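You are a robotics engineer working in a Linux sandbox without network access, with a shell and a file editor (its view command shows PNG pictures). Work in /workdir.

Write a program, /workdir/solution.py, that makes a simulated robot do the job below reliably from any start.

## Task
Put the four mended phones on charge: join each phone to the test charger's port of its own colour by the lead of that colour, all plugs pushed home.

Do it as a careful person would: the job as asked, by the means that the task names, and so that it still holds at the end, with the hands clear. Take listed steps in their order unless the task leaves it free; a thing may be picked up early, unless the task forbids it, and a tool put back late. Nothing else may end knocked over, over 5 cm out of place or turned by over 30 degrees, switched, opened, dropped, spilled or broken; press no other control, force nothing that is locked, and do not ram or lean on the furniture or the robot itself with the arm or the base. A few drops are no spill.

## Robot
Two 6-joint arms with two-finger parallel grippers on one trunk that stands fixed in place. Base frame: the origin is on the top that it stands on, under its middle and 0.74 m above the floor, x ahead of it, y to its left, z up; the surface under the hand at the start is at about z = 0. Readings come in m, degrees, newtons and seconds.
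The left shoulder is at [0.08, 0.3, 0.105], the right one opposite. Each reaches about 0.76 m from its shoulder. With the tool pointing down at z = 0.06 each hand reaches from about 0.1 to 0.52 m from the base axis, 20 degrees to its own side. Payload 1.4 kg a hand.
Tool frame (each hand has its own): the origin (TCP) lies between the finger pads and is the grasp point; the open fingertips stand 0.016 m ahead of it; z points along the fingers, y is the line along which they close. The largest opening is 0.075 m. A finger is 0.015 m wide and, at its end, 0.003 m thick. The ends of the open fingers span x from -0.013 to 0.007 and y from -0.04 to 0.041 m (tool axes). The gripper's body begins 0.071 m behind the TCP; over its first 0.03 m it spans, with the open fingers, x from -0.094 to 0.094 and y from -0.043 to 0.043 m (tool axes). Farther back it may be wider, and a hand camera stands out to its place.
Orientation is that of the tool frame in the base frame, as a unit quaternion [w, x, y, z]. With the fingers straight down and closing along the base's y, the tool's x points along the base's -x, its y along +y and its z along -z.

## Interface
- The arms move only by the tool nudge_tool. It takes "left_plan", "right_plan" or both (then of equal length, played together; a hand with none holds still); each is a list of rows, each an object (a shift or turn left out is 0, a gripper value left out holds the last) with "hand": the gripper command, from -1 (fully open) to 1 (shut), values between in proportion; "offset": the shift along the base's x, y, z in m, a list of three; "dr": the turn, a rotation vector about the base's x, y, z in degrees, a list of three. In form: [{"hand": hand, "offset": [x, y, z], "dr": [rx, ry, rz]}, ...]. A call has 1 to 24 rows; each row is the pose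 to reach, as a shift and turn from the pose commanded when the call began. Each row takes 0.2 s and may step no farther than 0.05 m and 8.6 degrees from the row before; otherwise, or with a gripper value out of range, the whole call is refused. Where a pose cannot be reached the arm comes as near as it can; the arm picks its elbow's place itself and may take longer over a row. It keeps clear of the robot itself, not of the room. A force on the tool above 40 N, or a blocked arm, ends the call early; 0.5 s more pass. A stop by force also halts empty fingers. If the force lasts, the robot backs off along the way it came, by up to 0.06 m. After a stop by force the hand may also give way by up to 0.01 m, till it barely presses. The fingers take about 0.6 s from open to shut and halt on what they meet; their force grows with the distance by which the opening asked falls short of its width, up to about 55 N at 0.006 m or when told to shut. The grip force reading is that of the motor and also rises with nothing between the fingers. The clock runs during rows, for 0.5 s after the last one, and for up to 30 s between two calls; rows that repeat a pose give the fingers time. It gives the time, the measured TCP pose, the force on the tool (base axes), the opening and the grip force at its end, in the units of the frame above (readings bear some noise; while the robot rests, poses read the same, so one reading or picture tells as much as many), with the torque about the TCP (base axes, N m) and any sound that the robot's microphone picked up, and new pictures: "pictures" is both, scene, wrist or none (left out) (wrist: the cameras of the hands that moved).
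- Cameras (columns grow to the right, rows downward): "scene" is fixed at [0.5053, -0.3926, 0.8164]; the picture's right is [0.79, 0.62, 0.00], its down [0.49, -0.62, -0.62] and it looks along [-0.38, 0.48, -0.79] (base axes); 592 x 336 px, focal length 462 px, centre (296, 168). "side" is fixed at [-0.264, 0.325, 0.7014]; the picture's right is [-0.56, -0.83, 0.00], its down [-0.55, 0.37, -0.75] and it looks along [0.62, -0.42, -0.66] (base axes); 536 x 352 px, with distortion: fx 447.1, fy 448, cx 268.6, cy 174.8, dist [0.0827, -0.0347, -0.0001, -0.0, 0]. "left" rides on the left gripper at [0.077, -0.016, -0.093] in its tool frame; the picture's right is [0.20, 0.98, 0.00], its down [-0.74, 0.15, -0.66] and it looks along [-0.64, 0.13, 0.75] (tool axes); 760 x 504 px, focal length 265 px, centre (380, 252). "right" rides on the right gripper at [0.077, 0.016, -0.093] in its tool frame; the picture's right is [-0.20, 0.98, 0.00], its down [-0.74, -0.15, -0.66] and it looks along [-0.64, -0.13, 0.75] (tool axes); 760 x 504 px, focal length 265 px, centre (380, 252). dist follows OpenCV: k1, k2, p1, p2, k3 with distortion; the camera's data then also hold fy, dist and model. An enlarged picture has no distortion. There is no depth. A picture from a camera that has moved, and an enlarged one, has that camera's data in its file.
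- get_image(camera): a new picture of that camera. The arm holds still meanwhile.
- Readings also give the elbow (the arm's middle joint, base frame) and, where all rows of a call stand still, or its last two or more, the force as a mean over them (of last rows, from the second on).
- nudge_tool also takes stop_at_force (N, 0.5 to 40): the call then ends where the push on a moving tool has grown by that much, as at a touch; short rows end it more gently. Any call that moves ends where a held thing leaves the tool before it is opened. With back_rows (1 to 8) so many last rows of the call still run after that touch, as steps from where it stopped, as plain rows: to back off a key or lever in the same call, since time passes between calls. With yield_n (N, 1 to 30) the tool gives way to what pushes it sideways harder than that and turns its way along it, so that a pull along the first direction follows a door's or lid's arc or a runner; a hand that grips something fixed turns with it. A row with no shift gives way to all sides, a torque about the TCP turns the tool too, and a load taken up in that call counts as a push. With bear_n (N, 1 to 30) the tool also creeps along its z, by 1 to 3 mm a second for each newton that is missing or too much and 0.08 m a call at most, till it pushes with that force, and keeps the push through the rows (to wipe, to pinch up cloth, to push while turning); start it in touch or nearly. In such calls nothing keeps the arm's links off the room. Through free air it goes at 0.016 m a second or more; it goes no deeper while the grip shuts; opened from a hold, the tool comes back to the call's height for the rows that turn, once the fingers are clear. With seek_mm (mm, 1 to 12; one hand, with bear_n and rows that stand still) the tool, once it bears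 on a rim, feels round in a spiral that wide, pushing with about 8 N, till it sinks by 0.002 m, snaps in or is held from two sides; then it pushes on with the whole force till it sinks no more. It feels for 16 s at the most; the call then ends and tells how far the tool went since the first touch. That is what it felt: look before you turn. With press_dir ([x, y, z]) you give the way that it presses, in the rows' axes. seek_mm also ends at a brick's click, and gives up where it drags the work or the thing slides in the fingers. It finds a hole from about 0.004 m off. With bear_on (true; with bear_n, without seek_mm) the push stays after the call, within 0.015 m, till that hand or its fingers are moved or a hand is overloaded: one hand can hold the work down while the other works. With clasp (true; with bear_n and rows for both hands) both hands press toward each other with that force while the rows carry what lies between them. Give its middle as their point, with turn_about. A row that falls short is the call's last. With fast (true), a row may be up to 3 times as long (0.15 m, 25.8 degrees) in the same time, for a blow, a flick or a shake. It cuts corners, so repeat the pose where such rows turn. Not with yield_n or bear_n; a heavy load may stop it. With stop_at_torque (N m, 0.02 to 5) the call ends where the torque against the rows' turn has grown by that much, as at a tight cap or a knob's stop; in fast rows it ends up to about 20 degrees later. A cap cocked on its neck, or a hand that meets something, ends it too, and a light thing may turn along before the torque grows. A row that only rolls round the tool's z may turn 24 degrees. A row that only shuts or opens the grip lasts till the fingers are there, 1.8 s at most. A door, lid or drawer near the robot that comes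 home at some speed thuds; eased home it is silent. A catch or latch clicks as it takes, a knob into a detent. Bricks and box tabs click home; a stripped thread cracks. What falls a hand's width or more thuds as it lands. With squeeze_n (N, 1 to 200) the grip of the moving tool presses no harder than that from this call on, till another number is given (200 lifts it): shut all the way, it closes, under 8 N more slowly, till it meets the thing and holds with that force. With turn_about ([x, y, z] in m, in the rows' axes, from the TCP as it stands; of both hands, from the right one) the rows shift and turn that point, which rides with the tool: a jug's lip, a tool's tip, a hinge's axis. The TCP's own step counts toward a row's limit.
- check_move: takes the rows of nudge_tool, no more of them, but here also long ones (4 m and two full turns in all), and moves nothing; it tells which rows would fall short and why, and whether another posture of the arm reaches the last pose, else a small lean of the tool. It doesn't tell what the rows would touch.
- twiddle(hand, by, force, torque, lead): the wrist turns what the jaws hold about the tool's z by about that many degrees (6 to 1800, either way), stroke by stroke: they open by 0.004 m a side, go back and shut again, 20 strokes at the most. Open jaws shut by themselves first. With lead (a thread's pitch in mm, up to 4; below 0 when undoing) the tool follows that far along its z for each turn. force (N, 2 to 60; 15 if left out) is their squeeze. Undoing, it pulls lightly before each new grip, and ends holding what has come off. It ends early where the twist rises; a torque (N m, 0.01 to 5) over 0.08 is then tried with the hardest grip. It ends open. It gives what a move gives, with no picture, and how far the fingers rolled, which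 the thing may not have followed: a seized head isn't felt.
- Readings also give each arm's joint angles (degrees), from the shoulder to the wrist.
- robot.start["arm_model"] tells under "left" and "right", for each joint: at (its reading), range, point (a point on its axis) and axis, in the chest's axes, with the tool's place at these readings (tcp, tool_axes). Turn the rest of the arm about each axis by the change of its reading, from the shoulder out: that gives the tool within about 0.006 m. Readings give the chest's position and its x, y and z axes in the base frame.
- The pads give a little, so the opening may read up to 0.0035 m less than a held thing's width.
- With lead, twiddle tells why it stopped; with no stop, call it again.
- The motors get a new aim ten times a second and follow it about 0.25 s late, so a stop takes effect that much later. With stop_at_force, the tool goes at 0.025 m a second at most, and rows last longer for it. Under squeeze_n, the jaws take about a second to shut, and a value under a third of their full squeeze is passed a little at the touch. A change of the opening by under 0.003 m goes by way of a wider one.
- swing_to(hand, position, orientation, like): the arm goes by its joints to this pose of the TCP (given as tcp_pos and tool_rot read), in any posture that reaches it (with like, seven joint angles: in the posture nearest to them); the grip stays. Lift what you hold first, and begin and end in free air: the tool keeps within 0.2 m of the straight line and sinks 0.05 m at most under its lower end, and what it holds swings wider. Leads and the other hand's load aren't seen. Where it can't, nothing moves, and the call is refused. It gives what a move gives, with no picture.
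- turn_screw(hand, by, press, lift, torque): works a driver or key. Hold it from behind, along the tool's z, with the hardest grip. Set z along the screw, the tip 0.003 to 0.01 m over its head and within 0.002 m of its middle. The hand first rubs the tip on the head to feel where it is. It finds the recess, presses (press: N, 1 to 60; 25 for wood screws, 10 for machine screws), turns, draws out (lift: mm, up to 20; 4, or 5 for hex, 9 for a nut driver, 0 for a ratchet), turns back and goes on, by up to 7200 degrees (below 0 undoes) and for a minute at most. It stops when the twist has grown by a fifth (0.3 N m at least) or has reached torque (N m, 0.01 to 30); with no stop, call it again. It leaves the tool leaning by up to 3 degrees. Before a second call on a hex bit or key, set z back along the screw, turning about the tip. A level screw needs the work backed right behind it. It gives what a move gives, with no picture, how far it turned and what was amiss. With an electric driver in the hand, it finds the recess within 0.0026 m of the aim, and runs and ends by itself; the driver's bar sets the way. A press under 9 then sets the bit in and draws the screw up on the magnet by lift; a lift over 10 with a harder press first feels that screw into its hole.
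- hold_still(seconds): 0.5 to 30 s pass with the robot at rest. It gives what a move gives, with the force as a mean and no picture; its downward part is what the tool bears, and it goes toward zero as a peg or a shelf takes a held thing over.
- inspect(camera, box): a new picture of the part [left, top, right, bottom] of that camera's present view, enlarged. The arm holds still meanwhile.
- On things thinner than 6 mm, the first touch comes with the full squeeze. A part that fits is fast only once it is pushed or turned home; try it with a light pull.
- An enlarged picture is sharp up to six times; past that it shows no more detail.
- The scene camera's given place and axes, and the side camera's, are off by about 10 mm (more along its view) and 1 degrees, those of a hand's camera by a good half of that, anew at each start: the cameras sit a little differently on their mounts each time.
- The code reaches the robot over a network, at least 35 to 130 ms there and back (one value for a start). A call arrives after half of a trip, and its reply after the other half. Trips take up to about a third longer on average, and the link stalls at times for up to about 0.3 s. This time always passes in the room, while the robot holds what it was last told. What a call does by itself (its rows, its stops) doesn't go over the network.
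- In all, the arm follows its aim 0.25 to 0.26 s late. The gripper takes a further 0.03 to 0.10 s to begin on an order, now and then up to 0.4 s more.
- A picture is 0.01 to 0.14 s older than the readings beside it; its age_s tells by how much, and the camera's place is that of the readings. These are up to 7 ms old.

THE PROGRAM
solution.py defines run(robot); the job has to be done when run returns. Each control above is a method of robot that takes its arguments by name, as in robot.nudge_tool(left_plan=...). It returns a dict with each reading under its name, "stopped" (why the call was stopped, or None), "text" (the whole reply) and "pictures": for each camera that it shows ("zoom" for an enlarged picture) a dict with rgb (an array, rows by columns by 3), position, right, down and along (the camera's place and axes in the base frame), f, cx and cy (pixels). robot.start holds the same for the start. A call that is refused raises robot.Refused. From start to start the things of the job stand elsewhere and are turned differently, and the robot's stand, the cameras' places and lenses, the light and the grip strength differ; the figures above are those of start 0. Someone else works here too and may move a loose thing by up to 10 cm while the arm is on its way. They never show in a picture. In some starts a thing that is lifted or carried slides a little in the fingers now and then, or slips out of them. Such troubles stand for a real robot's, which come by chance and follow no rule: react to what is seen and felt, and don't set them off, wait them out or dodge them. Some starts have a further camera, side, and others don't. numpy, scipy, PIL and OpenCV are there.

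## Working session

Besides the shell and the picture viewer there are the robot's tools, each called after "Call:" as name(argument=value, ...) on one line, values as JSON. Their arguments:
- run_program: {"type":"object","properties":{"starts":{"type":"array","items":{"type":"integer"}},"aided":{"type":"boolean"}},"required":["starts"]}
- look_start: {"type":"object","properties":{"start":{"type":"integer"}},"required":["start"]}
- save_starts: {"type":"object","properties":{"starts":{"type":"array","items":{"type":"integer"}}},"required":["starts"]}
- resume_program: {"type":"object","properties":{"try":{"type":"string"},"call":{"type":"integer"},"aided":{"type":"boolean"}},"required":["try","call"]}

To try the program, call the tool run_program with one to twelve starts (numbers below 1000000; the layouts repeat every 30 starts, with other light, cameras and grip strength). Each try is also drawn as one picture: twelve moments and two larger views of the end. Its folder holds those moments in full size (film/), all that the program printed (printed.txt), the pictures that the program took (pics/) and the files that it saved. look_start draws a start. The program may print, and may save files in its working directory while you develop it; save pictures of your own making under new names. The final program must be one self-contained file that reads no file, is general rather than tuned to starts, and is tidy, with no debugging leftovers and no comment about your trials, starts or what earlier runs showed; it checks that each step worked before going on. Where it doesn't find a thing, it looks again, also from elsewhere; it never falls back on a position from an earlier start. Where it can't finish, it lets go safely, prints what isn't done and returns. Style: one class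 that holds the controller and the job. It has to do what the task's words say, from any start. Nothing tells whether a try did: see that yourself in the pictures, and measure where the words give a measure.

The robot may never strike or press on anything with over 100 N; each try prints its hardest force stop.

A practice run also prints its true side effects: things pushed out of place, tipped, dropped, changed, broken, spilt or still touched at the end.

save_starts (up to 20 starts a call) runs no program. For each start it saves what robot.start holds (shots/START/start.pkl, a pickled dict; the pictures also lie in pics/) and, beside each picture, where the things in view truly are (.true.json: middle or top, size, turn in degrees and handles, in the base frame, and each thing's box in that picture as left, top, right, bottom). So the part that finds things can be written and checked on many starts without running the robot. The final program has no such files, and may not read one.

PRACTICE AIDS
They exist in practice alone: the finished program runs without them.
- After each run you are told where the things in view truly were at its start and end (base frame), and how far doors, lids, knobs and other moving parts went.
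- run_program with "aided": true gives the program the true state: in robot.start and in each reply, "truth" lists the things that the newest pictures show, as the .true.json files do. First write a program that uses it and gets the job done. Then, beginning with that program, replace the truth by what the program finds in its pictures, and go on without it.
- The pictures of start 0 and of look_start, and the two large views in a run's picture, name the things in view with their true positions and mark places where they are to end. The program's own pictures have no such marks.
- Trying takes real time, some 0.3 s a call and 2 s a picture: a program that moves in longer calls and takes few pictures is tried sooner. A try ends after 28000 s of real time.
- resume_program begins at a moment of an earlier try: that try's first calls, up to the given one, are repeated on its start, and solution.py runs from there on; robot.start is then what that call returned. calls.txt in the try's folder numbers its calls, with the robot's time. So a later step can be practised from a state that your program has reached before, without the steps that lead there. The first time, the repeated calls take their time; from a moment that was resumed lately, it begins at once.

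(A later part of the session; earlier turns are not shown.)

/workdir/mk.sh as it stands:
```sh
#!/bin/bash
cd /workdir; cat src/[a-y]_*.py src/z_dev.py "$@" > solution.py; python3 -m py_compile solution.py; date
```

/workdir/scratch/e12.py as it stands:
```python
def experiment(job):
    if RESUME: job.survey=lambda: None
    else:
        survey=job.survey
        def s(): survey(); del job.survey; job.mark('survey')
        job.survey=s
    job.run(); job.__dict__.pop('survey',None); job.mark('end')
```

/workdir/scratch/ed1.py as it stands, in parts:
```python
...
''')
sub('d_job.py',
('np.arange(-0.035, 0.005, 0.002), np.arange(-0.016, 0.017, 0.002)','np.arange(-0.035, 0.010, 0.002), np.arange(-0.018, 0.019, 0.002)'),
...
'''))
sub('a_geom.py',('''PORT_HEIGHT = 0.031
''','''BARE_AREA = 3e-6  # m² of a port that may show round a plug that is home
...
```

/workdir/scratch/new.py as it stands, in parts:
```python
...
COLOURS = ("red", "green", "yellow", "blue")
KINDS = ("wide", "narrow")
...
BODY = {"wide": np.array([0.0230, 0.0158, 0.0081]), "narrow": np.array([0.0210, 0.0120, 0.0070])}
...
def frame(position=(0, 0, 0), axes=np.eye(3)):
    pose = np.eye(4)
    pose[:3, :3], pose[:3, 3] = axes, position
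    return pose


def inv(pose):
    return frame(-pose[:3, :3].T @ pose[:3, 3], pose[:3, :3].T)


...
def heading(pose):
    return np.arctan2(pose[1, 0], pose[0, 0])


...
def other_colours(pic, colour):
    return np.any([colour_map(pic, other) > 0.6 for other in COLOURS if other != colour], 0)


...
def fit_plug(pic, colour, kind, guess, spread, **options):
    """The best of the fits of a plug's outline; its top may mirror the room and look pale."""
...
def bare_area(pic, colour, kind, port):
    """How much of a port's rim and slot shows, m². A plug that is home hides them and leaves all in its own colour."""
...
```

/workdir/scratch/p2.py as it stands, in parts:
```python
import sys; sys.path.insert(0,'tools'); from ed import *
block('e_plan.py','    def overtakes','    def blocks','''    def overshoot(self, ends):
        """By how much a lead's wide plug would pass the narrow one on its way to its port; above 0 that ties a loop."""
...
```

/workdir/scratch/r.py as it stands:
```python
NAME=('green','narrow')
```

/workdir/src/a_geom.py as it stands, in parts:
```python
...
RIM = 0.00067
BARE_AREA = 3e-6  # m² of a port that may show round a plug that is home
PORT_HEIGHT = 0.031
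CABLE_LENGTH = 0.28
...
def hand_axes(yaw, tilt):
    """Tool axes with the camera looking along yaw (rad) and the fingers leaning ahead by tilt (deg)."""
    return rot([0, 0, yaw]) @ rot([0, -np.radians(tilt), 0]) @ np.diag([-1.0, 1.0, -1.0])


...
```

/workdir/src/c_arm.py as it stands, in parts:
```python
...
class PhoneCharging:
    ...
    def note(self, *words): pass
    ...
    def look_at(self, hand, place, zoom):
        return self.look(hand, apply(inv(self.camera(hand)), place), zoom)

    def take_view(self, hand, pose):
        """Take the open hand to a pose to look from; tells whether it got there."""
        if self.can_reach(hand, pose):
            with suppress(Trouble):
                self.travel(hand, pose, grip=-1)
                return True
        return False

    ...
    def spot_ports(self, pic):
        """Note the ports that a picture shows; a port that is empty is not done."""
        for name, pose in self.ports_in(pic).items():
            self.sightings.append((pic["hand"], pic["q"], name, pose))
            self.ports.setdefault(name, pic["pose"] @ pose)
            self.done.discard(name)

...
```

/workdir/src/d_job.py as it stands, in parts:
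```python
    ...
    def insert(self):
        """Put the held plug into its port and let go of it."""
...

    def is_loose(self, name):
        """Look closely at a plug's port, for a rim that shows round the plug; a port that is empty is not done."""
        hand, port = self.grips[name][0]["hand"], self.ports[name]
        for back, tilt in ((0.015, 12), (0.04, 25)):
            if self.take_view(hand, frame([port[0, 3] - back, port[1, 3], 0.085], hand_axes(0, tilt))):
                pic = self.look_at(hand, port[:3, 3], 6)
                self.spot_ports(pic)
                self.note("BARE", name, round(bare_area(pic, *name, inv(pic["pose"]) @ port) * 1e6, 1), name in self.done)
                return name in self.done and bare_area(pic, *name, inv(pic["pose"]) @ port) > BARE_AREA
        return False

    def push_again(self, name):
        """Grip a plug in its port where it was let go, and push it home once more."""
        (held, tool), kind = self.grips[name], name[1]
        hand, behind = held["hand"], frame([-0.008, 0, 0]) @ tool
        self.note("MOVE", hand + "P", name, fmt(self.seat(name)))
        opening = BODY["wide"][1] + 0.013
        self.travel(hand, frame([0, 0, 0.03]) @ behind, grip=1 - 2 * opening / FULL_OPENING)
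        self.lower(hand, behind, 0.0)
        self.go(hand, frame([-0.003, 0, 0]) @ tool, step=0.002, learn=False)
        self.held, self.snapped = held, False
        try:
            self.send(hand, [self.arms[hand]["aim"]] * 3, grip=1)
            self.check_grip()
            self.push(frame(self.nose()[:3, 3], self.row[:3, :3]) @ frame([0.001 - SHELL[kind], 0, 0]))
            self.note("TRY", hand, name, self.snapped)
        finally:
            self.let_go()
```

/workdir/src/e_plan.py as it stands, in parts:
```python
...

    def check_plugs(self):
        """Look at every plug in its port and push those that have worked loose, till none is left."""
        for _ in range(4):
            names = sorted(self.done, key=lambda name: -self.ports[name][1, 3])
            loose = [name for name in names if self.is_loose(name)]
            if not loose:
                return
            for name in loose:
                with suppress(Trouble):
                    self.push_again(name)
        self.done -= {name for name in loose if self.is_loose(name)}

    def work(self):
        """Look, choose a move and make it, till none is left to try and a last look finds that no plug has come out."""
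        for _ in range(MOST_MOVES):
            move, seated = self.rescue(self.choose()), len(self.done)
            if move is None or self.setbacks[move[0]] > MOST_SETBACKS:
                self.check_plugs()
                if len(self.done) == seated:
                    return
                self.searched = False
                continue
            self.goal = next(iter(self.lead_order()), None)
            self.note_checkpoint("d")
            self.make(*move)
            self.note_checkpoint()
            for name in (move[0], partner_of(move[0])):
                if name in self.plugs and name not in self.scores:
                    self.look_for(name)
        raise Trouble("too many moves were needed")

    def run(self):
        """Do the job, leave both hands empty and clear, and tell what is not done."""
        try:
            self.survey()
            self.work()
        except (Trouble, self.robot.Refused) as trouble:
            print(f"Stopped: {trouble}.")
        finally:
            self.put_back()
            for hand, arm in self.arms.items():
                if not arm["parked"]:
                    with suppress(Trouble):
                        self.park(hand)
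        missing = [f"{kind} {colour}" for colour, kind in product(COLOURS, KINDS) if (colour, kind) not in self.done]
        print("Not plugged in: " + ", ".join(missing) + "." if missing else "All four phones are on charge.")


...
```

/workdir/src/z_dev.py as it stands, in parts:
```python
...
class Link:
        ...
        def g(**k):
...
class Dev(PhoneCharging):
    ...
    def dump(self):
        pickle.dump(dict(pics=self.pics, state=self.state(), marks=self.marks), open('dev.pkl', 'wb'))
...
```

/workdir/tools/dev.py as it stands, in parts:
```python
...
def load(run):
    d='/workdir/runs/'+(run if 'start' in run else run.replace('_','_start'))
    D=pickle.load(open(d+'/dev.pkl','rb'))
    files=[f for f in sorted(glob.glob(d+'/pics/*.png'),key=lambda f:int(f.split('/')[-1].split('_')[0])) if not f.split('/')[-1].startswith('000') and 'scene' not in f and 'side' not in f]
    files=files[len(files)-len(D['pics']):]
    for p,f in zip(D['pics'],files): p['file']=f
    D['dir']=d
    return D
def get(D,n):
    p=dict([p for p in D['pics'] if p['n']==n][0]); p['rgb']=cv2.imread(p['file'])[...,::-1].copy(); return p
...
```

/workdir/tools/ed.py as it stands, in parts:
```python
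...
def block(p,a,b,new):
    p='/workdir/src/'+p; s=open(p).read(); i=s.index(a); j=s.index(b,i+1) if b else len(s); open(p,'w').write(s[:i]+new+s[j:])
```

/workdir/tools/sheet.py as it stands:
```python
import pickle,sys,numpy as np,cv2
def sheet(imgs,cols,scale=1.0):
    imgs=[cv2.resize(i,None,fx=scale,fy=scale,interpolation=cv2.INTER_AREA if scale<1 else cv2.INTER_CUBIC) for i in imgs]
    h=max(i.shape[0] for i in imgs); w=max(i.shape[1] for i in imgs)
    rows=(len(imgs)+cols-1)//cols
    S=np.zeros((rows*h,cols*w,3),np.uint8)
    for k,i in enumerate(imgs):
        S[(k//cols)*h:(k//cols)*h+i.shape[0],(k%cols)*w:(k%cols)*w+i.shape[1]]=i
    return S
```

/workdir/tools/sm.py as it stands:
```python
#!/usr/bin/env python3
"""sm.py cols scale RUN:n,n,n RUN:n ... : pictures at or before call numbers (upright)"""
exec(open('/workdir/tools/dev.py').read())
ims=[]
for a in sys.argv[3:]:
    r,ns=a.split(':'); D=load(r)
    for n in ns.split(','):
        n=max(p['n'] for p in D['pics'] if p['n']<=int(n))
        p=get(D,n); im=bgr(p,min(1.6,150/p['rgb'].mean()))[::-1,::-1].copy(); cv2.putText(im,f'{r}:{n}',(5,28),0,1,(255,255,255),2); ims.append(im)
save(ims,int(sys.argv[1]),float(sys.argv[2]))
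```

```bash
cd /workdir; cp scratch/dev_045.py solution.py; sed -n '/|271\]/,/|295\]/p' runs/045_start317/log.txt | grep -v "sees\|fork\|crossings" | cut -c1-150; python3 tools/sm.py 3 0.62 045_start317:271,280,283,285,288,296
```

```text
[527|271] PLAN ('blue',) [] []
[527|271]   costs []
[527|271] MARK d271 271
[527|271] MOVE left25 ('blue', 'wide') [175.93 -47.83   4.05] [0. 0. 0.] -> False
[530|273]   close 0.92 (np.float64(0.93), '[177.61 -47.6   10.23] [-0.65 -0.89  0.23]') 0.93
[532|274]   hover [ 0.38  0.12 -2.16]
[534|275]   landed [-0.68 -0.31  0.04]
[534|276]   close 0.87 (np.float64(0.95), '[176.59 -47.98  10.07] [-0.5   0.06  0.39]') 0.82 0.95
[534|276]   down [ 0.41 -0.04  0.09] [-0.1   0.09  0.02] [ 0.39 -0.96  0.05]
[536|277]   shut [-0.57, 0.0, 5.69]
[536|277]   width 0.0149
[543|279]   width 0.0149
[543|280]   port 49 (np.float64(1.0), '[ 1.5   0.91 -0.67] [-0.11  0.79  0.35]')
[547|282]   held (np.float64(0.31), np.float64(0.3), '[-0.64  0.01  0.  ] [-0.03  0.35  0.02]')
[547|282]   sight (14, '[ 0.   -0.58  0.56] [0. 0. 0.]')
[547|282]     nose [-17.43  -1.55   4.32] [-0.35 -0.41 -0.24]
[550|284]   sight (12, '[0.   0.66 0.03] [0. 0. 0.]')
[550|284]     nose [-12.53  -1.6    3.17] [-0.38 -0.4  -0.16]
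[553|285]     gate [-4.29 -0.24  4.81] [-0.12 -0.19 -0.08]
[556|286]     gate [-4.44 -0.97  5.64] [-0.21  0.01  0.33]
[560|287]     gate [-5.64  1.17  3.16] [0.32 0.09 0.11]
[564|288]     gate [-5.32 -0.39  3.08] [ 0.03 -0.   -0.03]
[567|289]   touch [ 0.56 -0.17  0.88] [-0.2   0.37 -0.43]
[570|290] HEARD heard: snap
[570|290]   press 13.0 [12.68 -0.42  1.95] [-0.26 -0.72  0.21] ['heard: snap']
[572|291]   rest [ 8.68 -1.68  1.14] [-0.22 -0.12 -0.45]
[572|291] TRY left ('blue', 'wide') (0.4, 1.7) True
[575|293] MARK m293 293
[582|296] PLAN ('blue',) [] []
[582|296]   costs []
[582|296] MARK d296 296
[582|296] MOVE left25 ('blue', 'narrow') [220.96 -94.16   3.5 ] [  0.   0. -72.] -> False
[591|299]   close 0.94 (np.float64(0.89), '[222.4  -91.01  10.3 ] [ -2.41   0.93 -76.18]') 0.89
[593|300]   hover [-0.27 -1.96 -0.89]
[595|301]   landed [-0.61 -0.66 -0.7 ]
[595|302]   close 0.89 (np.float64(1.01), '[224.48 -90.02   9.64] [ -1.95   1.4  -75.87]') 0.87 1.01
[595|302]   down [ 1.01 -2.99 -0.09] [-0.66 -2.97  0.46] [ 0.2  -0.69  0.55]
[597|303]   shut [-0.86, -0.33, 5.51]
[597|303]   width 0.0114
[606|306]   width 0.0114
[606|307]   port 33 (np.float64(1.0), '[1.66 1.43 0.34] [-0.24  0.68  0.2 ]')
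[610|309]   held (np.float64(0.26), np.float64(0.4), '[-0.17 -0.    0.55] [-0.04 -0.06  0.02]')
[610|309]   sight (20, '[ 0.   -0.51  0.8 ] [0. 0. 0.]')
[610|309]     nose [-17.9   -0.73   0.42] [ 0.08  0.05 -0.29]
[612|311]   sight (17, '[ 0.    0.05 -0.16] [0. 0. 0.]')
[612|311]     nose [-13.48   1.15   0.04] [ 0.19  0.17 -0.24]
[616|312]     gate [-4.8  -1.18  4.58] [-0.12 -0.09  0.33]
[620|313]     gate [-5.24 -0.63  3.78] [0.21 0.11 0.01]
[623|314]   touch [-1.21 -0.11  1.24] [ 0.33  0.47 -0.69]
[626|315] HEARD heard: snap
[626|315]   press 13.0 [10.06  0.61  2.25] [-0.09 -0.64  0.24] ['heard: snap']
[628|316]   rest [ 5.67 -0.93  1.65] [-0.09 -0.04 -0.47]
[628|316] TRY left ('blue', 'narrow') (0.4, 1.7) True
[632|318] MARK m318 318
[637|321] BARE ('green', 'narrow') 0.0 True
[640|323] BARE ('red', 'narrow') 0.0 True
[642|325] BARE ('red', 'wide') 0.0 True
[644|327] BARE ('green', 'wide') 0.0 True
[647|329] BARE ('yellow', 'wide') 0.0 True
[649|331] BARE ('blue', 'wide') 0.0 True
[651|333] BARE ('blue', 'narrow') 0.0 True
[654|335] BARE ('yellow', 'narrow') 2.6 True
[659|336] MARK end 336
```

View /workdir/scratch/a.png

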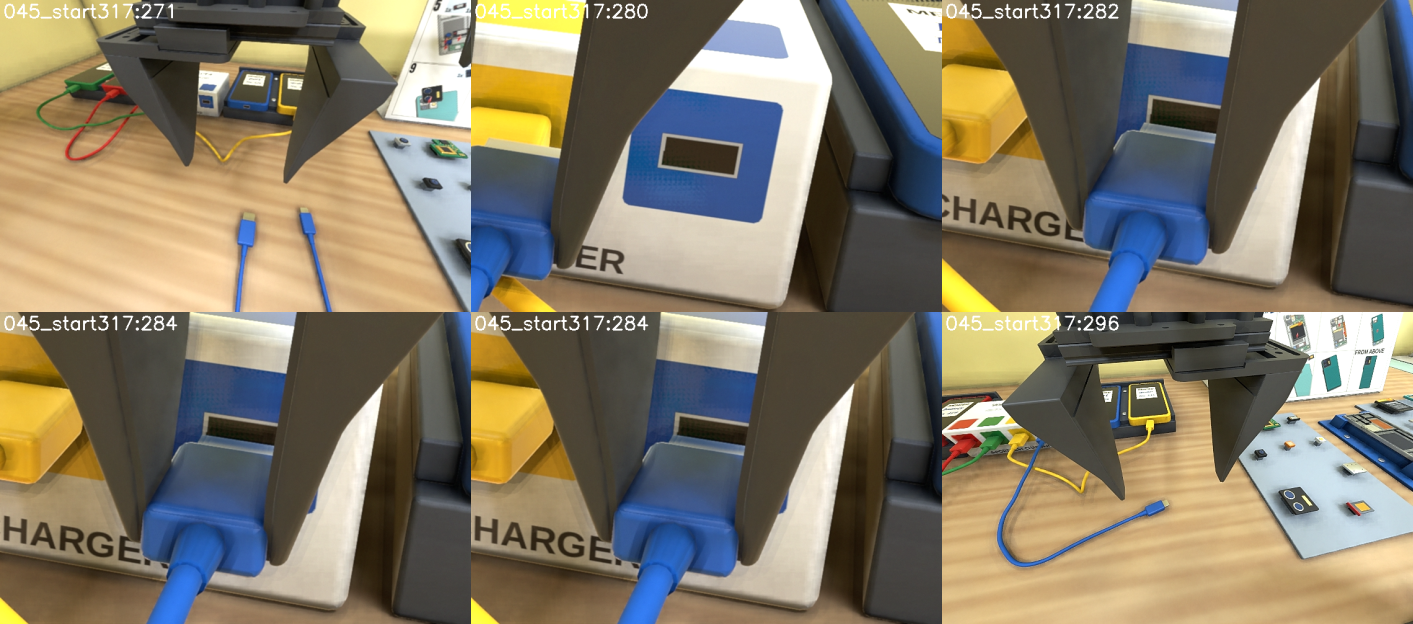

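```bash
cd /workdir; cat tools/dev.py | head -30; sed -n '/^def body_outline/,/^def fit_port/p' src/b_vision.py | head -150; grep -n "def fit_plug" -A48 src/b_vision.py | head -70
```

```text
import sys,pickle,time,json,glob; sys.path.insert(0,'/workdir/tools')
from sheet import *
exec(''.join(open(_f).read() for _f in sorted(glob.glob('/workdir/src/[a-y]_*.py'))))
np.set_printoptions(precision=2,suppress=True,linewidth=170)
def fmt(T): return f"{T[:3,3]*1e3} {np.degrees(rotvec(T[:3,:3]))}"
def load(run):
    d='/workdir/runs/'+(run if 'start' in run else run.replace('_','_start'))
    D=pickle.load(open(d+'/dev.pkl','rb'))
    files=[f for f in sorted(glob.glob(d+'/pics/*.png'),key=lambda f:int(f.split('/')[-1].split('_')[0])) if not f.split('/')[-1].startswith('000') and 'scene' not in f and 'side' not in f]
    files=files[len(files)-len(D['pics']):]
    for p,f in zip(D['pics'],files): p['file']=f
    D['dir']=d
    return D
def get(D,n):
    p=dict([p for p in D['pics'] if p['n']==n][0]); p['rgb']=cv2.imread(p['file'])[...,::-1].copy(); return p
def bgr(p,gain=1.0): return np.clip(p['rgb'][...,::-1]*gain,0,255).astype(np.uint8).copy()
def poly(img,pts,col=(255,255,255),closed=True): cv2.polylines(img,[(np.asarray(pts)*16).astype(np.int32)],closed,col,1,cv2.LINE_AA,4)
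def dots(img,pts,col=(0,255,255)):
    for u in pts: cv2.circle(img,tuple((u*16).astype(int)),16,col,-1,cv2.LINE_AA,4)
def crop(img,u,h=120):
    u=np.asarray(u).astype(int); P=cv2.copyMakeBorder(img,h,h,h,h,0); return P[u[1]:u[1]+2*h,u[0]:u[0]+2*h]
def save(ims,cols=4,scale=1.0,name='a'): cv2.imwrite(f'/workdir/scratch/{name}.png',sheet(ims,cols,scale))
def body_outline(pic, plug, kind, tip=False):
    """A plug body's outline in the picture, as a polygon; on request with its metal tip."""
    ball = unit(np.array([[a, b, c] for a in range(-2, 3) for b in range(-2, 3) for c in range(-2, 3)], float))
    surface = ((CORNERS * (BODY[kind] / 2 - BODY_RADIUS))[:, None] + BODY_RADIUS * ball).reshape(-1, 3)
    if tip:
        surface = np.vstack([surface, apply(nose_of(kind), CORNERS * np.r_[0.001, SLOT[kind] / 2])])
    return cv2.convexHull(project(pic, apply(plug, surface)).astype(np.float32))[:, 0]


def fit_plug(pic, colour, kind, guess, spread, **options):
    """The best of the fits of a plug's outline; its top may mirror the room and look pale."""
    best = None
    for cut in CUTS[colour]:
        fit = fit_outline(pic, colour, kind, guess, np.array(spread), cut, **options)
        if fit and (not best or fit["share"] > 1.05 * best["share"]):
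            best = fit
    return best


def fit_outline(pic, colour, kind, guess, spread, cut, gate=0.003, hidden=None, ends_only=False):
    """Pose of a plug in the camera's frame from its outline, or None.

    spread: how far the guess may be off along (m) and about (deg) the plug's own axes.
    hidden: a mask of things in front, whose edges are not the plug's.
    ends_only: go by its front and rear edge alone, as the fingers cover its sides.
    """
    points, normals = outline_points(pic, colour, cut)
    near = rays(pic, points) @ unit(guess[:3, 3]) > np.cos((0.016 + gate) / np.linalg.norm(guess[:3, 3]))
    if hidden is not None:
        near &= sample(hidden.astype(np.float32), points + 4 * normals) < 0.5
    if ends_only:
        across = unit(np.diff(project(pic, apply(guess, [[0, 0, 0], [0, 0.001, 0]])), axis=0)[0])
        near &= np.abs(normals @ across) < 0.3
    points, normals = points[near], normals[near]
    if len(points) < 20:
        return None
    sight, beside = rays(pic, points), rays(pic, points + normals)
    pixel = np.linalg.norm(beside - sight, axis=1) * np.linalg.norm(guess[:3, 3])
    spread = np.r_[spread[:3], np.radians(spread[3:])]
    finest = max(0.00012, 0.45 * np.median(pixel))
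    change = np.zeros(6)
    for gate in np.geomspace(gate, 3 * finest, 5):
        pose = moved(guess, change)
        distance = outline_distance(sight, pose, kind)
        use = (np.abs(distance) < gate) & (outline_distance(beside, pose, kind) - distance > 0.8 * pixel)
        if use.sum() < 14:
            return None

        def misfit(x):
            off = outline_distance(sight[use], moved(guess, x), kind) / (gate / 3)
            return np.r_[np.sign(off) * np.sqrt(np.log1p(off ** 2) * 60 / max(use.sum(), 60)), x / spread]

        change = least_squares(misfit, change, x_scale=[0.001] * 3 + [0.05] * 3, method="lm", max_nfev=60).x
    pose = moved(guess, change)
    good = use & (np.abs(outline_distance(sight, pose, kind)) < 1.5 * finest)
    length = cv2.arcLength(body_outline(pic, pose, kind), True)
    return {"pose": pose, "share": good.sum() * (3.3 if pic["f"] > 600 else 1.1) / length, "pixels": points[good]}


def match_plug(pic, colour, place, turns, kinds, slack=0.007, hidden=None):
    """The plug that best explains a coloured patch near a place: (score, kind, pose in the camera's frame).

    turns: the axes, in the camera's frame, that the plug may have.
    """
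    cell, half = 0.0005, 48
    reach = half + int(slack / cell)
    along = unit(place)
    right = unit(np.cross([0, 1, 0], along))
    view = np.array([right, np.cross(along, right)])
    grid = np.arange(-reach, reach + 1) * cell
    pixels = project(pic, place + grid[None, :, None] * view[0] + grid[:, None, None] * view[1])
    patch = np.clip((sample(colour_map(pic, colour), pixels) - CUTS[colour][0]) * 5, -1, 1) * in_picture(pic, pixels)
    if hidden is not None:
        patch *= 1 - sample(hidden.astype(np.float32), pixels)
    best = (-1.0, None, None)
    for kind in kinds:
        for axes in turns:
            def flat(points):
                return np.round((np.asarray(points) @ axes.T @ view.T / cell + half) * 16).astype(np.int32)

            hull = cv2.convexHull(flat(CORNERS * (BODY[kind] / 2 - BODY_RADIUS)))
            tail = flat([[-BODY[kind][0] / 2 - 0.001, 0, 0], [-BODY[kind][0] / 2 - 0.008, 0, 0]])
            mould = np.zeros((2 * half + 1,) * 2, np.float32)
            cv2.polylines(mould, [hull], True, -1, int(2 * (BODY_RADIUS + 0.003) / cell), shift=4)
            cv2.polylines(mould, [tail], False, 0, int(0.008 / cell), shift=4)
            cv2.polylines(mould, [tail], False, 2, int(0.003 / cell), shift=4)
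            cv2.polylines(mould, [hull], True, 1, int(2 * BODY_RADIUS / cell), shift=4)
            cv2.fillConvexPoly(mould, hull, 1, shift=4)
            scores = cv2.matchTemplate(patch.astype(np.float32), mould, cv2.TM_CCORR) / np.abs(mould).sum()
            _, score, _, corner = cv2.minMaxLoc(scores)
            if score > best[0]:
                best = (score, kind, frame(place + (np.array(corner) - reach + half) * cell @ view, axes))
    return best


def cells_of(points):
    """Indices into TABLE of points on the table."""
    return tuple(np.round((np.asarray(points) - TABLE[0, 0, :2]) / 0.001).astype(int).T[::-1])


def table_view(pic, hidden):
    """Which cells of the table a picture shows, and for each colour those that have it."""
    points = apply(inv(pic["pose"]), TABLE)
    pixels = project(pic, points)
    seen = in_picture(pic, pixels) & (points[..., 2] > 0.03)
    seen &= np.linalg.norm(TABLE - pic["pose"][:3, 3], axis=-1) < 1.8 * pic["pose"][2, 3]
    seen[seen] = sample(hidden.astype(np.float32), pixels[seen]) < 0.5
    masks = {colour: np.zeros(seen.shape, np.uint8) for colour in COLOURS}
    for colour, mask in masks.items():
        mask[seen] = sample(colour_map(pic, colour), pixels[seen]) > 0.5
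    return seen, masks


def broad(mask, size):
    """The parts of a mask that are at least so many cells wide."""
    disc = cv2.getStructuringElement(cv2.MORPH_ELLIPSE, (size, size))
    return cv2.morphologyEx(mask.astype(np.uint8), cv2.MORPH_OPEN, disc)


def thick_patches(mask):
    """Places on the table where a colour's mask is broader than a cable."""
    count, labels, stats, _ = cv2.connectedComponentsWithStats(broad(mask, 7))
    places = []
    for k in range(1, count):
        if 60 < stats[k, 4] < 2500:
            cells = TABLE[labels == k]
            long = np.linalg.svd(cells - cells.mean(0), full_matrices=False)[2][0]
            ends = (-0.012, 0, 0.012) if stats[k, 4] > 700 else (0,)
            places += [cells.mean(0) + long * end for end in ends]
    return places


def find_crossings(masks):
    """Where one cable is cut in two by another that lies on it: a list of (upper colour, lower colour, place)."""
    found = []
    for lower, mask in masks.items():
        count, labels, stats, _ = cv2.connectedComponentsWithStats(mask)
        pieces = [np.argwhere(labels == k) for k in range(1, count) if 15 < stats[k, 4] < 4000]
        for first, second in combinations(pieces, 2):
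            distances = cdist(first, second)
            a, b = np.unravel_index(distances.argmin(), distances.shape)
            line = tuple(np.linspace(first[a], second[b], 15).round().astype(int).T)
            found += [(upper, lower, TABLE[line].mean(0)[:2]) for upper in masks
                      if upper != lower and distances[a, b] < 22 and masks[upper][line].mean() > 0.3]
    return found


def match_port(pic, colour, kind, guess, cover, reach=0.004):
    """A partly hidden port, sought in the plane of its face: (pose, length of rim seen in m), or None.

213:def fit_plug(pic, colour, kind, guess, spread, **options):
214-    """The best of the fits of a plug's outline; its top may mirror the room and look pale."""
215-    best = None
216-    for cut in CUTS[colour]:
217-        fit = fit_outline(pic, colour, kind, guess, np.array(spread), cut, **options)
218-        if fit and (not best or fit["share"] > 1.05 * best["share"]):
219-            best = fit
220-    return best
221-
222-
223-def fit_outline(pic, colour, kind, guess, spread, cut, gate=0.003, hidden=None, ends_only=False):
224-    """Pose of a plug in the camera's frame from its outline, or None.
225-
226-    spread: how far the guess may be off along (m) and about (deg) the plug's own axes.
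227-    hidden: a mask of things in front, whose edges are not the plug's.
228-    ends_only: go by its front and rear edge alone, as the fingers cover its sides.
229-    """
230-    points, normals = outline_points(pic, colour, cut)
231-    near = rays(pic, points) @ unit(guess[:3, 3]) > np.cos((0.016 + gate) / np.linalg.norm(guess[:3, 3]))
232-    if hidden is not None:
233-        near &= sample(hidden.astype(np.float32), points + 4 * normals) < 0.5
234-    if ends_only:
235-        across = unit(np.diff(project(pic, apply(guess, [[0, 0, 0], [0, 0.001, 0]])), axis=0)[0])
236-        near &= np.abs(normals @ across) < 0.3
237-    points, normals = points[near], normals[near]
238-    if len(points) < 20:
239-        return None
240-    sight, beside = rays(pic, points), rays(pic, points + normals)
241-    pixel = np.linalg.norm(beside - sight, axis=1) * np.linalg.norm(guess[:3, 3])
242-    spread = np.r_[spread[:3], np.radians(spread[3:])]
243-    finest = max(0.00012, 0.45 * np.median(pixel))
244-    change = np.zeros(6)
245-    for gate in np.geomspace(gate, 3 * finest, 5):
246-        pose = moved(guess, change)
247-        distance = outline_distance(sight, pose, kind)
248-        use = (np.abs(distance) < gate) & (outline_distance(beside, pose, kind) - distance > 0.8 * pixel)
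249-        if use.sum() < 14:
250-            return None
251-
252-        def misfit(x):
253-            off = outline_distance(sight[use], moved(guess, x), kind) / (gate / 3)
254-            return np.r_[np.sign(off) * np.sqrt(np.log1p(off ** 2) * 60 / max(use.sum(), 60)), x / spread]
255-
256-        change = least_squares(misfit, change, x_scale=[0.001] * 3 + [0.05] * 3, method="lm", max_nfev=60).x
257-    pose = moved(guess, change)
258-    good = use & (np.abs(outline_distance(sight, pose, kind)) < 1.5 * finest)
259-    length = cv2.arcLength(body_outline(pic, pose, kind), True)
260-    return {"pose": pose, "share": good.sum() * (3.3 if pic["f"] > 600 else 1.1) / length, "pixels": points[good]}
261-
```

```bash
cd /workdir; cat > scratch/t4.py <<'E'
exec(open('/workdir/tools/dev.py').read())
import re
from multiprocessing import Pool
def one(f):
    run=f.split('/')[-2]; D=load(run); st=D['state']; out=[]
    for l in open(f):
        m=re.match(r"\[\d+\|(\d+)\] BARE \('(\w+)', '(\w+)'\) ([\d.]+) True",l)
        if not m: continue
        n,c,k,b=int(m[1]),m[2],m[3],float(m[4]); p=get(D,n)
        seat=st['ports'][c,k]@frame([-BODY[k][0]/2,0,0]); g=inv(p['pose'])@seat
        fits=[fit_plug(p,c,k,g@frame([0,dy,dz]),[0.004,0.004,0.004,1,1,8],hidden=other_colours(p,c),gate=0.004) for dy,dz in ((0,0),(0.003,0),(-0.003,0))]
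        fit=max([x for x in fits if x],key=lambda x:x['share'],default=None)
        d=fit and inv(g)@fit['pose']
        out.append((run,n,c,k,b,fit['share'] if fit else 0,np.degrees(heading(d)) if fit else 0,d[:3,3]*1e3 if fit else None))
    return out
fs=sorted(glob.glob('/workdir/runs/04[345]_*/log.txt'))+['/workdir/runs/039_start155/log.txt']
with Pool(2) as P: R=sum(P.map(one,fs,1),[])
pickle.dump(R,open('scratch/t4.pkl','wb'))
for c in COLOURS:
  for k in KINDS:
    r=[x for x in R if x[2]==c and x[3]==k]; y=np.array([x[6] for x in r]); s=np.array([x[5] for x in r])
    print(c,k,len(r),'share',np.percentile(s,[0,10,50]),'yaw',np.percentile(y,[0,10,50,90,100]))
for x in R:
    if abs(x[6])>3.5 or x[4]>2: print(*x[:5],round(x[5],2),round(x[6],1),x[7])
E
time python3 scratch/t4.py 2>&1 | head -70
```

```text
red wide 28 share [0.26 0.28 0.52] yaw [-14.9   -3.95  -0.18  11.16  12.77]
red narrow 24 share [0.56 0.57 0.59] yaw [-0.85 -0.67 -0.49 -0.25 -0.23]
green wide 29 share [0.25 0.39 0.53] yaw [-4.05 -1.14 -0.38  3.07 12.45]
green narrow 31 share [0.56 0.57 0.59] yaw [-0.71 -0.57 -0.26 -0.08 12.78]
yellow wide 26 share [0.31 0.5  0.55] yaw [-14.05  -0.57  -0.06   0.98   2.33]
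yellow narrow 28 share [0.53 0.56 0.59] yaw [-8.05 -0.24  0.04  0.35  0.43]
blue wide 29 share [0.23 0.27 0.5 ] yaw [-12.29  -0.49  -0.15  11.56  14.56]
blue narrow 29 share [0.46 0.55 0.57] yaw [-1.06 -0.51  0.17  0.64  4.54]
043_start190 323 yellow wide 0.0 0.31 -14.0 [-2.   -0.58  2.41]
043_start190 326 blue wide 1.2 0.3 14.6 [ 2.59  1.34 -2.58]
043_start210 285 red wide 0.0 0.3 11.4 [-2.01  0.39  1.24]
043_start210 287 green wide 0.0 0.28 11.3 [-1.77  0.93  1.62]
043_start210 291 blue wide 0.0 0.26 11.6 [-3.51  0.93  4.01]
043_start266 430 red wide 0.0 0.26 12.8 [-2.32  0.67 -0.41]
044_start212 361 green wide 0.0 0.25 12.5 [-1.29  0.66  0.37]
044_start245 552 red wide 12.0 0.54 2.1 [-3.41 -3.    4.21]
044_start245 554 green wide 16.3 0.41 -0.7 [-4.59 -0.99  4.  ]
044_start245 588 red wide 4.7 0.67 0.9 [-2.75 -2.3   2.58]
044_start250 326 blue wide 0.0 0.31 11.5 [-2.29  0.65  1.83]
044_start272 331 green wide 0.0 0.28 11.8 [-1.31  0.88  0.43]
044_start275 624 green wide 14.0 0.5 -4.0 [-0.7   0.13 -1.78]
044_start275 737 yellow wide 9.3 0.5 -2.0 [-3.04  0.15  2.21]
044_start275 741 blue narrow 0.4 0.55 4.5 [-2.14 -0.13  4.51]
044_start275 767 blue wide 0.1 0.28 -12.3 [-5.54 -0.    4.35]
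044_start275 769 blue narrow 0.4 0.56 4.0 [-2.18  0.09  4.56]
045_start245 305 red wide 0.0 0.34 -13.4 [-1.47 -1.03  1.95]
045_start300 326 red wide 0.0 0.26 11.0 [-2.03  0.96  4.38]
045_start305 301 red wide 0.0 0.31 -14.9 [-0.16 -0.67  0.2 ]
045_start312 329 red wide 0.0 0.27 11.8 [-2.6   0.3   1.61]
045_start317 325 red wide 0.0 0.28 11.1 [-2.44  0.34  1.46]
045_start317 331 blue wide 0.0 0.26 11.8 [-1.57  0.74  0.9 ]
045_start317 335 yellow narrow 2.6 0.53 -8.0 [-5.99  0.89  7.62]
045_start327 382 red wide 0.0 0.35 -12.3 [-2.4  -0.31  1.57]
039_start155 437 green narrow 7.4 0.76 12.8 [ 1.16 -5.22  2.9 ]
real	1m35.152s
user	3m4.675s
sys	0m0.790s
```

```bash
cd /workdir; python3 - <<'E'
import pickle
for x in pickle.load(open('scratch/t4.pkl','rb')):
    if x[5]>0.36 and 1.1<abs(x[6])<3.5: print(*x[:5],round(x[5],2),round(x[6],1))
E
grep -n "self.done\b.*=\|self.grips\b.*=" src/c_arm.py | head; cat > scratch/p3.py <<'E'
import sys; sys.path.insert(0,'tools'); from ed import *
sub('a_geom.py',("BARE_AREA = 3e-6  # m² of a port that may show round a plug that is home\n",
 "BARE_AREA = 2e-6  # m² of a port that may show round a plug that is home\nMOST_SKEW = 2.2  # degrees by which such a plug may be turned\n"))
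block('d_job.py','    def is_loose','    def push_again','''    def skew(self, pic, name):
        """By how many degrees a picture shows a plug turned in its port; 0 if its outline is not clear."""
        seat, cover = inv(pic["pose"]) @ self.seat(name), other_colours(pic, name[0])
        fits = [fit_plug(pic, *name, seat @ frame([0, y, 0]), [0.004, 0.004, 0.004, 1, 1, 8], hidden=cover, gate=0.004)
                for y in (0, 0.003, -0.003)]
        best = max((fit for fit in fits if fit and fit["share"] > 0.45), key=lambda fit: fit["share"], default=None)
        return abs(np.degrees(heading(inv(seat) @ best["pose"]))) if best else 0.0

    def is_loose(self, name):
        """Look closely whether a plug sits askew or a rim shows round it; a port that is empty is not done."""
        hand, port = self.grips[name][0]["hand"], self.ports[name]
        for back, tilt in ((0.015, 12), (0.04, 25)):
            if self.take_view(hand, frame([port[0, 3] - back, port[1, 3], 0.085], hand_axes(0, tilt))):
                pic = self.look_at(hand, port[:3, 3], 6)
                self.spot_ports(pic)
                bare, skew = bare_area(pic, *name, inv(pic["pose"]) @ port), self.skew(pic, name)
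                self.note("BARE", name, round(bare * 1e6, 1), name in self.done, round(skew, 1))
                return name in self.done and (bare > BARE_AREA or skew > MOST_SKEW)
        return False

''')
block('e_plan.py','    def check_plugs','    def work','''    def check_plugs(self):
        """Look at every plug in its port and push those that have worked loose, till none is left."""
        self.shaky = []
        for _ in range(4):
            for name in self.shaky:
                with suppress(Trouble):
                    self.push_again(name)
            names = sorted(self.done, key=lambda name: -self.ports[name][1, 3])
            self.shaky = [name for name in names if self.is_loose(name)]
            if not self.shaky:
                return

''')
sub('e_plan.py',('''        missing = [f"{kind} {colour}" for colour, kind in product(COLOURS, KINDS) if (colour, kind) not in self.done]
        print("Not plugged in: " +''','''        home = self.done.difference(self.shaky)
        missing = [f"{kind} {colour}" for colour, kind in product(COLOURS, KINDS) if (colour, kind) not in home]
        print("Not pushed home: " +'''))
E
python3 scratch/p3.py; sed -n '/^class PhoneCharging/,/def send/p' src/c_arm.py | head -70
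```

```text
043_start215 348 green wide 0.0 0.5 -1.7
044_start242 374 green wide 0.0 0.55 -1.3
044_start245 552 red wide 12.0 0.54 2.1
044_start245 557 yellow wide 0.8 0.5 1.5
044_start245 593 yellow wide 0.8 0.52 2.3
044_start245 619 yellow wide 0.7 0.5 1.7
044_start275 734 green wide 0.2 0.51 -1.1
044_start275 737 yellow wide 9.3 0.5 -2.0
40:        self.done = set()
41:        self.grips = {}  # how each plug was held when it snapped in: (held, pose of the tool)
class PhoneCharging:
    """The controller of both arms, and the job."""

    def __init__(self, robot):
        self.robot = robot
        self.reading = robot.start
        self.arms = {hand: self.new_arm(hand) for hand in HANDS}
        self.ports = {}
        self.sightings = []
        self.plugs = {}
        self.done = set()
        self.grips = {}  # how each plug was held when it snapped in: (held, pose of the tool)
        self.scores = {}  # of the plugs that were seen since the last move
        self.cables = {colour: np.zeros((0, 2)) for colour in COLOURS}
        self.crossings = []
        self.tugged = {colour: [] for colour in COLOURS}  # where the fingers did not get hold of a cable
        self.traced = set()  # the leads whose bend was seen since the last move
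        self.sides = {}
        self.spans = {}
        self.reach = {}
        self.barred = []  # (hand, pose of a plug) where that hand did not get to
        self.setbacks = Counter()
        self.snags = Counter()  # signs that a plug cannot be picked up where it lies
        self.shifts = Counter()  # how often a plug was laid aside since the last one went in
        self.searched = False
        self.goal = None  # the lead that the last move made way for
        self.held = None
        self.snapped = False
        self.row = level([0.42, 0, PORT_HEIGHT], 0)

    def note(self, *words): pass
    def note_checkpoint(self): pass

    # ------------------------------------------------------------ the arms

    def new_arm(self, hand):
        start = self.robot.start
        model = start["arm_model"][hand]
        chest = frame(start["chest position"], np.array(start["chest axes"]).T)
        chain = {"home": np.radians(model["at"])[JOINTS],
                 "axes": unit(np.array(model["axis"])[JOINTS] @ chest[:3, :3].T),
                 "points": apply(chest, np.array(model["point"])[JOINTS]),
                 "tool": chest @ frame(model["tcp"], square_up(np.array(model["tool_axes"]).T))}
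        pic = start["pictures"][hand]
        mount = inv(chain["tool"]) @ self.read_camera(pic)
        lens = {"f": pic["f"], "cx": pic["cx"], "cy": pic["cy"], "size": np.array(pic["rgb"].shape[1::-1])}
        return {"chain": chain, "range": np.radians(model["range"])[JOINTS], "side": 1 if hand == "left" else -1,
                "q": chain["home"].copy(), "aim": chain["home"].copy(), "edges": np.array([-DEADBAND, DEADBAND]),
                "parked": True, "lens": lens, "read_mount": mount, "mount": mount.copy(), "error": np.zeros(9)}

    @staticmethod
    def read_camera(pic):
        return frame(pic["position"], square_up(np.array([pic["right"], pic["down"], pic["along"]]).T))

    def take(self, reply):
        """Keep a reply's readings; the joint angles are sharpened by the finer reading of the tool."""
        self.reading = reply
        self.snapped |= "snap" in reply["text"]
        for hand, arm in self.arms.items():
            coarse = np.radians(reply[hand + "_joint angles"])[JOINTS]
            pose, jac = forward(arm["chain"], coarse, True)
            turn = rotvec(quaternion_matrix(reply[hand + "_tool_rot"]) @ pose[:3, :3].T)
            error = np.r_[np.array(reply[hand + "_tcp_pos"]) - pose[:3, 3], turn]
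            weight = np.array([14.0] * 3 + [1.0] * 3)
            system = np.vstack([jac * weight[:, None], np.eye(6)])
            arm["q"] = coarse + np.linalg.lstsq(system, np.r_[error * weight, np.zeros(6)], rcond=None)[0]
        return reply

    def tool(self, hand, q=None, error=None):
        """Best estimate of the tool's true pose."""
```

```bash
cd /workdir; python3 - <<'E'
import sys; sys.path.insert(0,'tools'); from ed import *
sub('c_arm.py',("        self.done = set()\n","        self.done = set()\n        self.shaky = []  # the plugs in their ports that looked loose at the last check\n"))
E
python3 fin.py scratch/new.py; echo "RESUME=('045_start317','m318')" > scratch/r.py; ./mk.sh scratch/e12.py scratch/r.py
```

```text
1870 lines
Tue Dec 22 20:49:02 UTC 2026
```

Call:
resume_program(try="045_start317", call=318)

```text
start 317: the program ran to its end; ended at 808 s after 97 calls; force stops 0; side effects: none; picture: runs/048_start317/film.png
truly, at the start (base frame, m): green lead middle [0.226, 0.071, 0.002]; wide green plug middle [0.32, 0.063, 0.004], turned -117.0 degrees; narrow green plug middle [0.287, -0.001, 0.004], turned -117.0 degrees; red lead middle [0.202, 0.29, 0.004]; wide red plug middle [0.293, 0.267, 0.005], turned -80.0 degrees; narrow red plug middle [0.282, 0.339, 0.004], turned -82.0 degrees; blue lead middle [0.248, -0.123, 0.002]; wide blue plug middle [0.316, -0.057, 0.004], turned -68.0 degrees; narrow blue plug middle [0.342, -0.124, 0.004], turned -68.0 degrees; yellow lead middle [0.228, 0.238, 0.002]; wide yellow plug middle [0.279, 0.158, 0.004], turned -125.0 degrees; narrow yellow plug middle [0.32, 0.217, 0.004], turned -125.0 degrees; green phone middle [0.459, 0.325, 0.031], turned -90.0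 degrees; logic board middle [0.365, -0.315, 0.015], turned -86.0 degrees; large camera middle [0.365, -0.259, 0.016], turned -86.0 degrees; red phone middle [0.459, 0.237, 0.031], turned -90.0 degrees
truly, at the end (base frame, m): green lead middle [0.31, 0.237, 0.024]; wide green plug middle [0.373, 0.128, 0.031], turned -90.0 degrees; narrow green plug middle [0.373, 0.325, 0.031], turned -90.0 degrees; red lead middle [0.289, 0.203, 0.016]; wide red plug middle [0.373, 0.164, 0.031], turned -90.0 degrees; narrow red plug middle [0.373, 0.237, 0.031], turned -90.0 degrees; blue lead middle [0.287, 0.021, 0.019]; wide blue plug middle [0.373, 0.056, 0.031], turned -90.0 degrees; narrow blue plug middle [0.373, -0.017, 0.031], turned -90.0 degrees; yellow lead middle [0.311, -0.008, 0.023]; wide yellow plug middle [0.373, 0.092, 0.031], turned -90.0 degrees; narrow yellow plug middle [0.373, -0.104, 0.031], turned -91.0 degrees; logic board middle [0.365, -0.315, 0.015], turned -86.0 degrees; large camera middle [0.365, -0.259, 0.016], turned -86.0 degrees; green phone middle [0.459, 0.325, 0.031], turned -90.0 degrees; earpiece middle [0.365, -0.371, 0.015], turned -89.0 degrees
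All four phones are on charge.
```

```bash
cd /workdir; cut -c1-140 runs/048_start317/log.txt | head -50
```

```text
/workdir/runs/048_start317
[637|321] BARE ('green', 'narrow') 0.0 True 0.2
[640|323] BARE ('red', 'narrow') 0.0 True 0.4
[643|325] BARE ('red', 'wide') 0.0 True 0.2
[646|327] BARE ('green', 'wide') 0.0 True 0.2
[650|329] BARE ('yellow', 'wide') 0.0 True 0.3
[653|331] BARE ('blue', 'wide') 0.0 True 0.3
[657|333] BARE ('blue', 'narrow') 0.0 True 0.6
[660|335] BARE ('yellow', 'narrow') 2.4 True 7.9
[660|335] MOVE leftP ('yellow', 'narrow') [ 361.09 -103.81   31.36] [ 0.    0.   -0.51]
[665|337]   hover [ 0.38 -2.23 -0.84]
[667|338]   hover [ 0.72  0.72 -4.53]
[669|339]   landed [-0.58 -1.56  0.12]
[672|341]   width 0.0111
[675|342]   press 13.0 [11.97  2.54  0.46] [ 0.24 -0.51  0.41] []
[677|343]   press 17.0 [13.11  3.38  0.59] [ 0.42 -0.58  0.45] []
[679|344]   rest [7.39 0.57 0.24] [ 0.29  0.08 -0.43]
[679|344] TRY left ('yellow', 'narrow') False
[687|348] BARE ('green', 'narrow') 0.0 True 0.3
[690|350] BARE ('red', 'narrow') 0.0 True 0.3
[692|352] BARE ('red', 'wide') 0.0 True 0.0
[695|354] BARE ('green', 'wide') 0.0 True 0.0
[699|356] BARE ('yellow', 'wide') 0.0 True 0.4
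[702|358] BARE ('blue', 'wide') 0.0 True 0.3
[706|360] BARE ('blue', 'narrow') 0.0 True 0.4
[710|362] BARE ('yellow', 'narrow') 5.1 True 12.4
[710|362] MOVE leftP ('yellow', 'narrow') [ 361.09 -103.81   31.36] [ 0.    0.   -0.51]
[714|364]   hover [-1.18 -1.12 -0.65]
[716|365]   landed [-1.8   0.16 -2.59]
[720|367]   width 0.0112
[723|368]   press 13.0 [12.04  2.12  0.26] [ 0.02 -0.62  0.64] []
[725|369]   press 17.0 [13.81  2.65  0.62] [ 0.12 -0.74  0.92] []
[726|370]   rest [7.96 0.2  0.5 ] [ 0.11 -0.1  -0.06]
[726|370] TRY left ('yellow', 'narrow') False
[734|374] BARE ('green', 'narrow') 0.0 True 0.3
[737|376] BARE ('red', 'narrow') 0.0 True 0.3
[740|378] BARE ('red', 'wide') 0.0 True 0.0
[743|380] BARE ('green', 'wide') 0.0 True 0.1
[746|382] BARE ('yellow', 'wide') 0.0 True 0.3
[750|384] BARE ('blue', 'wide') 0.0 True 0.2
[754|386] BARE ('blue', 'narrow') 0.0 True 0.4
[756|388] BARE ('yellow', 'narrow') 5.4 True 11.8
[756|388] MOVE leftP ('yellow', 'narrow') [ 361.09 -103.81   31.36] [ 0.    0.   -0.51]
[761|390]   hover [-1.09 -1.32 -1.48]
[763|391]   landed [-0.74 -0.26 -0.06]
[766|393]   width 0.011
[770|394]   press 13.0 [12.07  1.61  0.71] [ 0.12 -0.62  0.41] []
[771|395]   press 17.0 [13.46  2.09  0.95] [ 0.2  -0.72  0.56] []
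[773|396]   rest [ 7.89 -0.4   0.8 ] [ 0.12 -0.08 -0.26]
[773|396] TRY left ('yellow', 'narrow') False
```

```bash
cd /workdir; cut -c1-140 runs/048_start317/log.txt | tail -12; python3 tools/sm.py 2 0.9 048_start317:335,362,388,414; grep -n "press\|HEARD" runs/045_start317/log.txt | cut -c1-120
```

```text
[771|395]   press 17.0 [13.46  2.09  0.95] [ 0.2  -0.72  0.56] []
[773|396]   rest [ 7.89 -0.4   0.8 ] [ 0.12 -0.08 -0.26]
[773|396] TRY left ('yellow', 'narrow') False
[781|400] BARE ('green', 'narrow') 0.0 True 0.3
[784|402] BARE ('red', 'narrow') 0.0 True 0.3
[786|404] BARE ('red', 'wide') 0.0 True 0.1
[789|406] BARE ('green', 'wide') 0.0 True 0.0
[793|408] BARE ('yellow', 'wide') 0.0 True 0.5
[796|410] BARE ('blue', 'wide') 0.0 True 0.0
[800|412] BARE ('blue', 'narrow') 0.0 True 0.4
[803|414] BARE ('yellow', 'narrow') 0.0 True 1.1
[808|415] MARK end 415
184:[237|130] HEARD heard: snap
185:[237|130]   press 13.0 [12.75 -0.02  2.36] [-0.36 -0.54  0.16] ['heard: snap']
220:[291|155] HEARD heard: snap
221:[291|155]   press 13.0 [12.73  1.8   2.61] [-0.1  -0.69  0.6 ] ['heard: snap']
289:[372|196] HEARD heard: snap
290:[372|196]   press 13.0 [12.31 -0.26  2.73] [-0.42 -0.82  0.12] ['heard: snap']
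319:[419|218] HEARD heard: snap
320:[419|218]   press 13.0 [ 9.96 -0.89  2.34] [-0.2  -0.45 -0.16] ['heard: snap']
362:[464|241] HEARD heard: snap
363:[464|241]   press 13.0 [12.22 -0.26  2.13] [-0.16 -0.88  0.06] ['heard: snap']
400:[517|266] HEARD heard: snap
401:[517|266]   press 13.0 [ 9.72 -0.49  2.43] [-0.12 -0.54 -0.13] ['heard: snap']
439:[570|290] HEARD heard: snap
440:[570|290]   press 13.0 [12.68 -0.42  1.95] [-0.26 -0.72  0.21] ['heard: snap']
473:[626|315] HEARD heard: snap
474:[626|315]   press 13.0 [10.06  0.61  2.25] [-0.09 -0.64  0.24] ['heard: snap']
```

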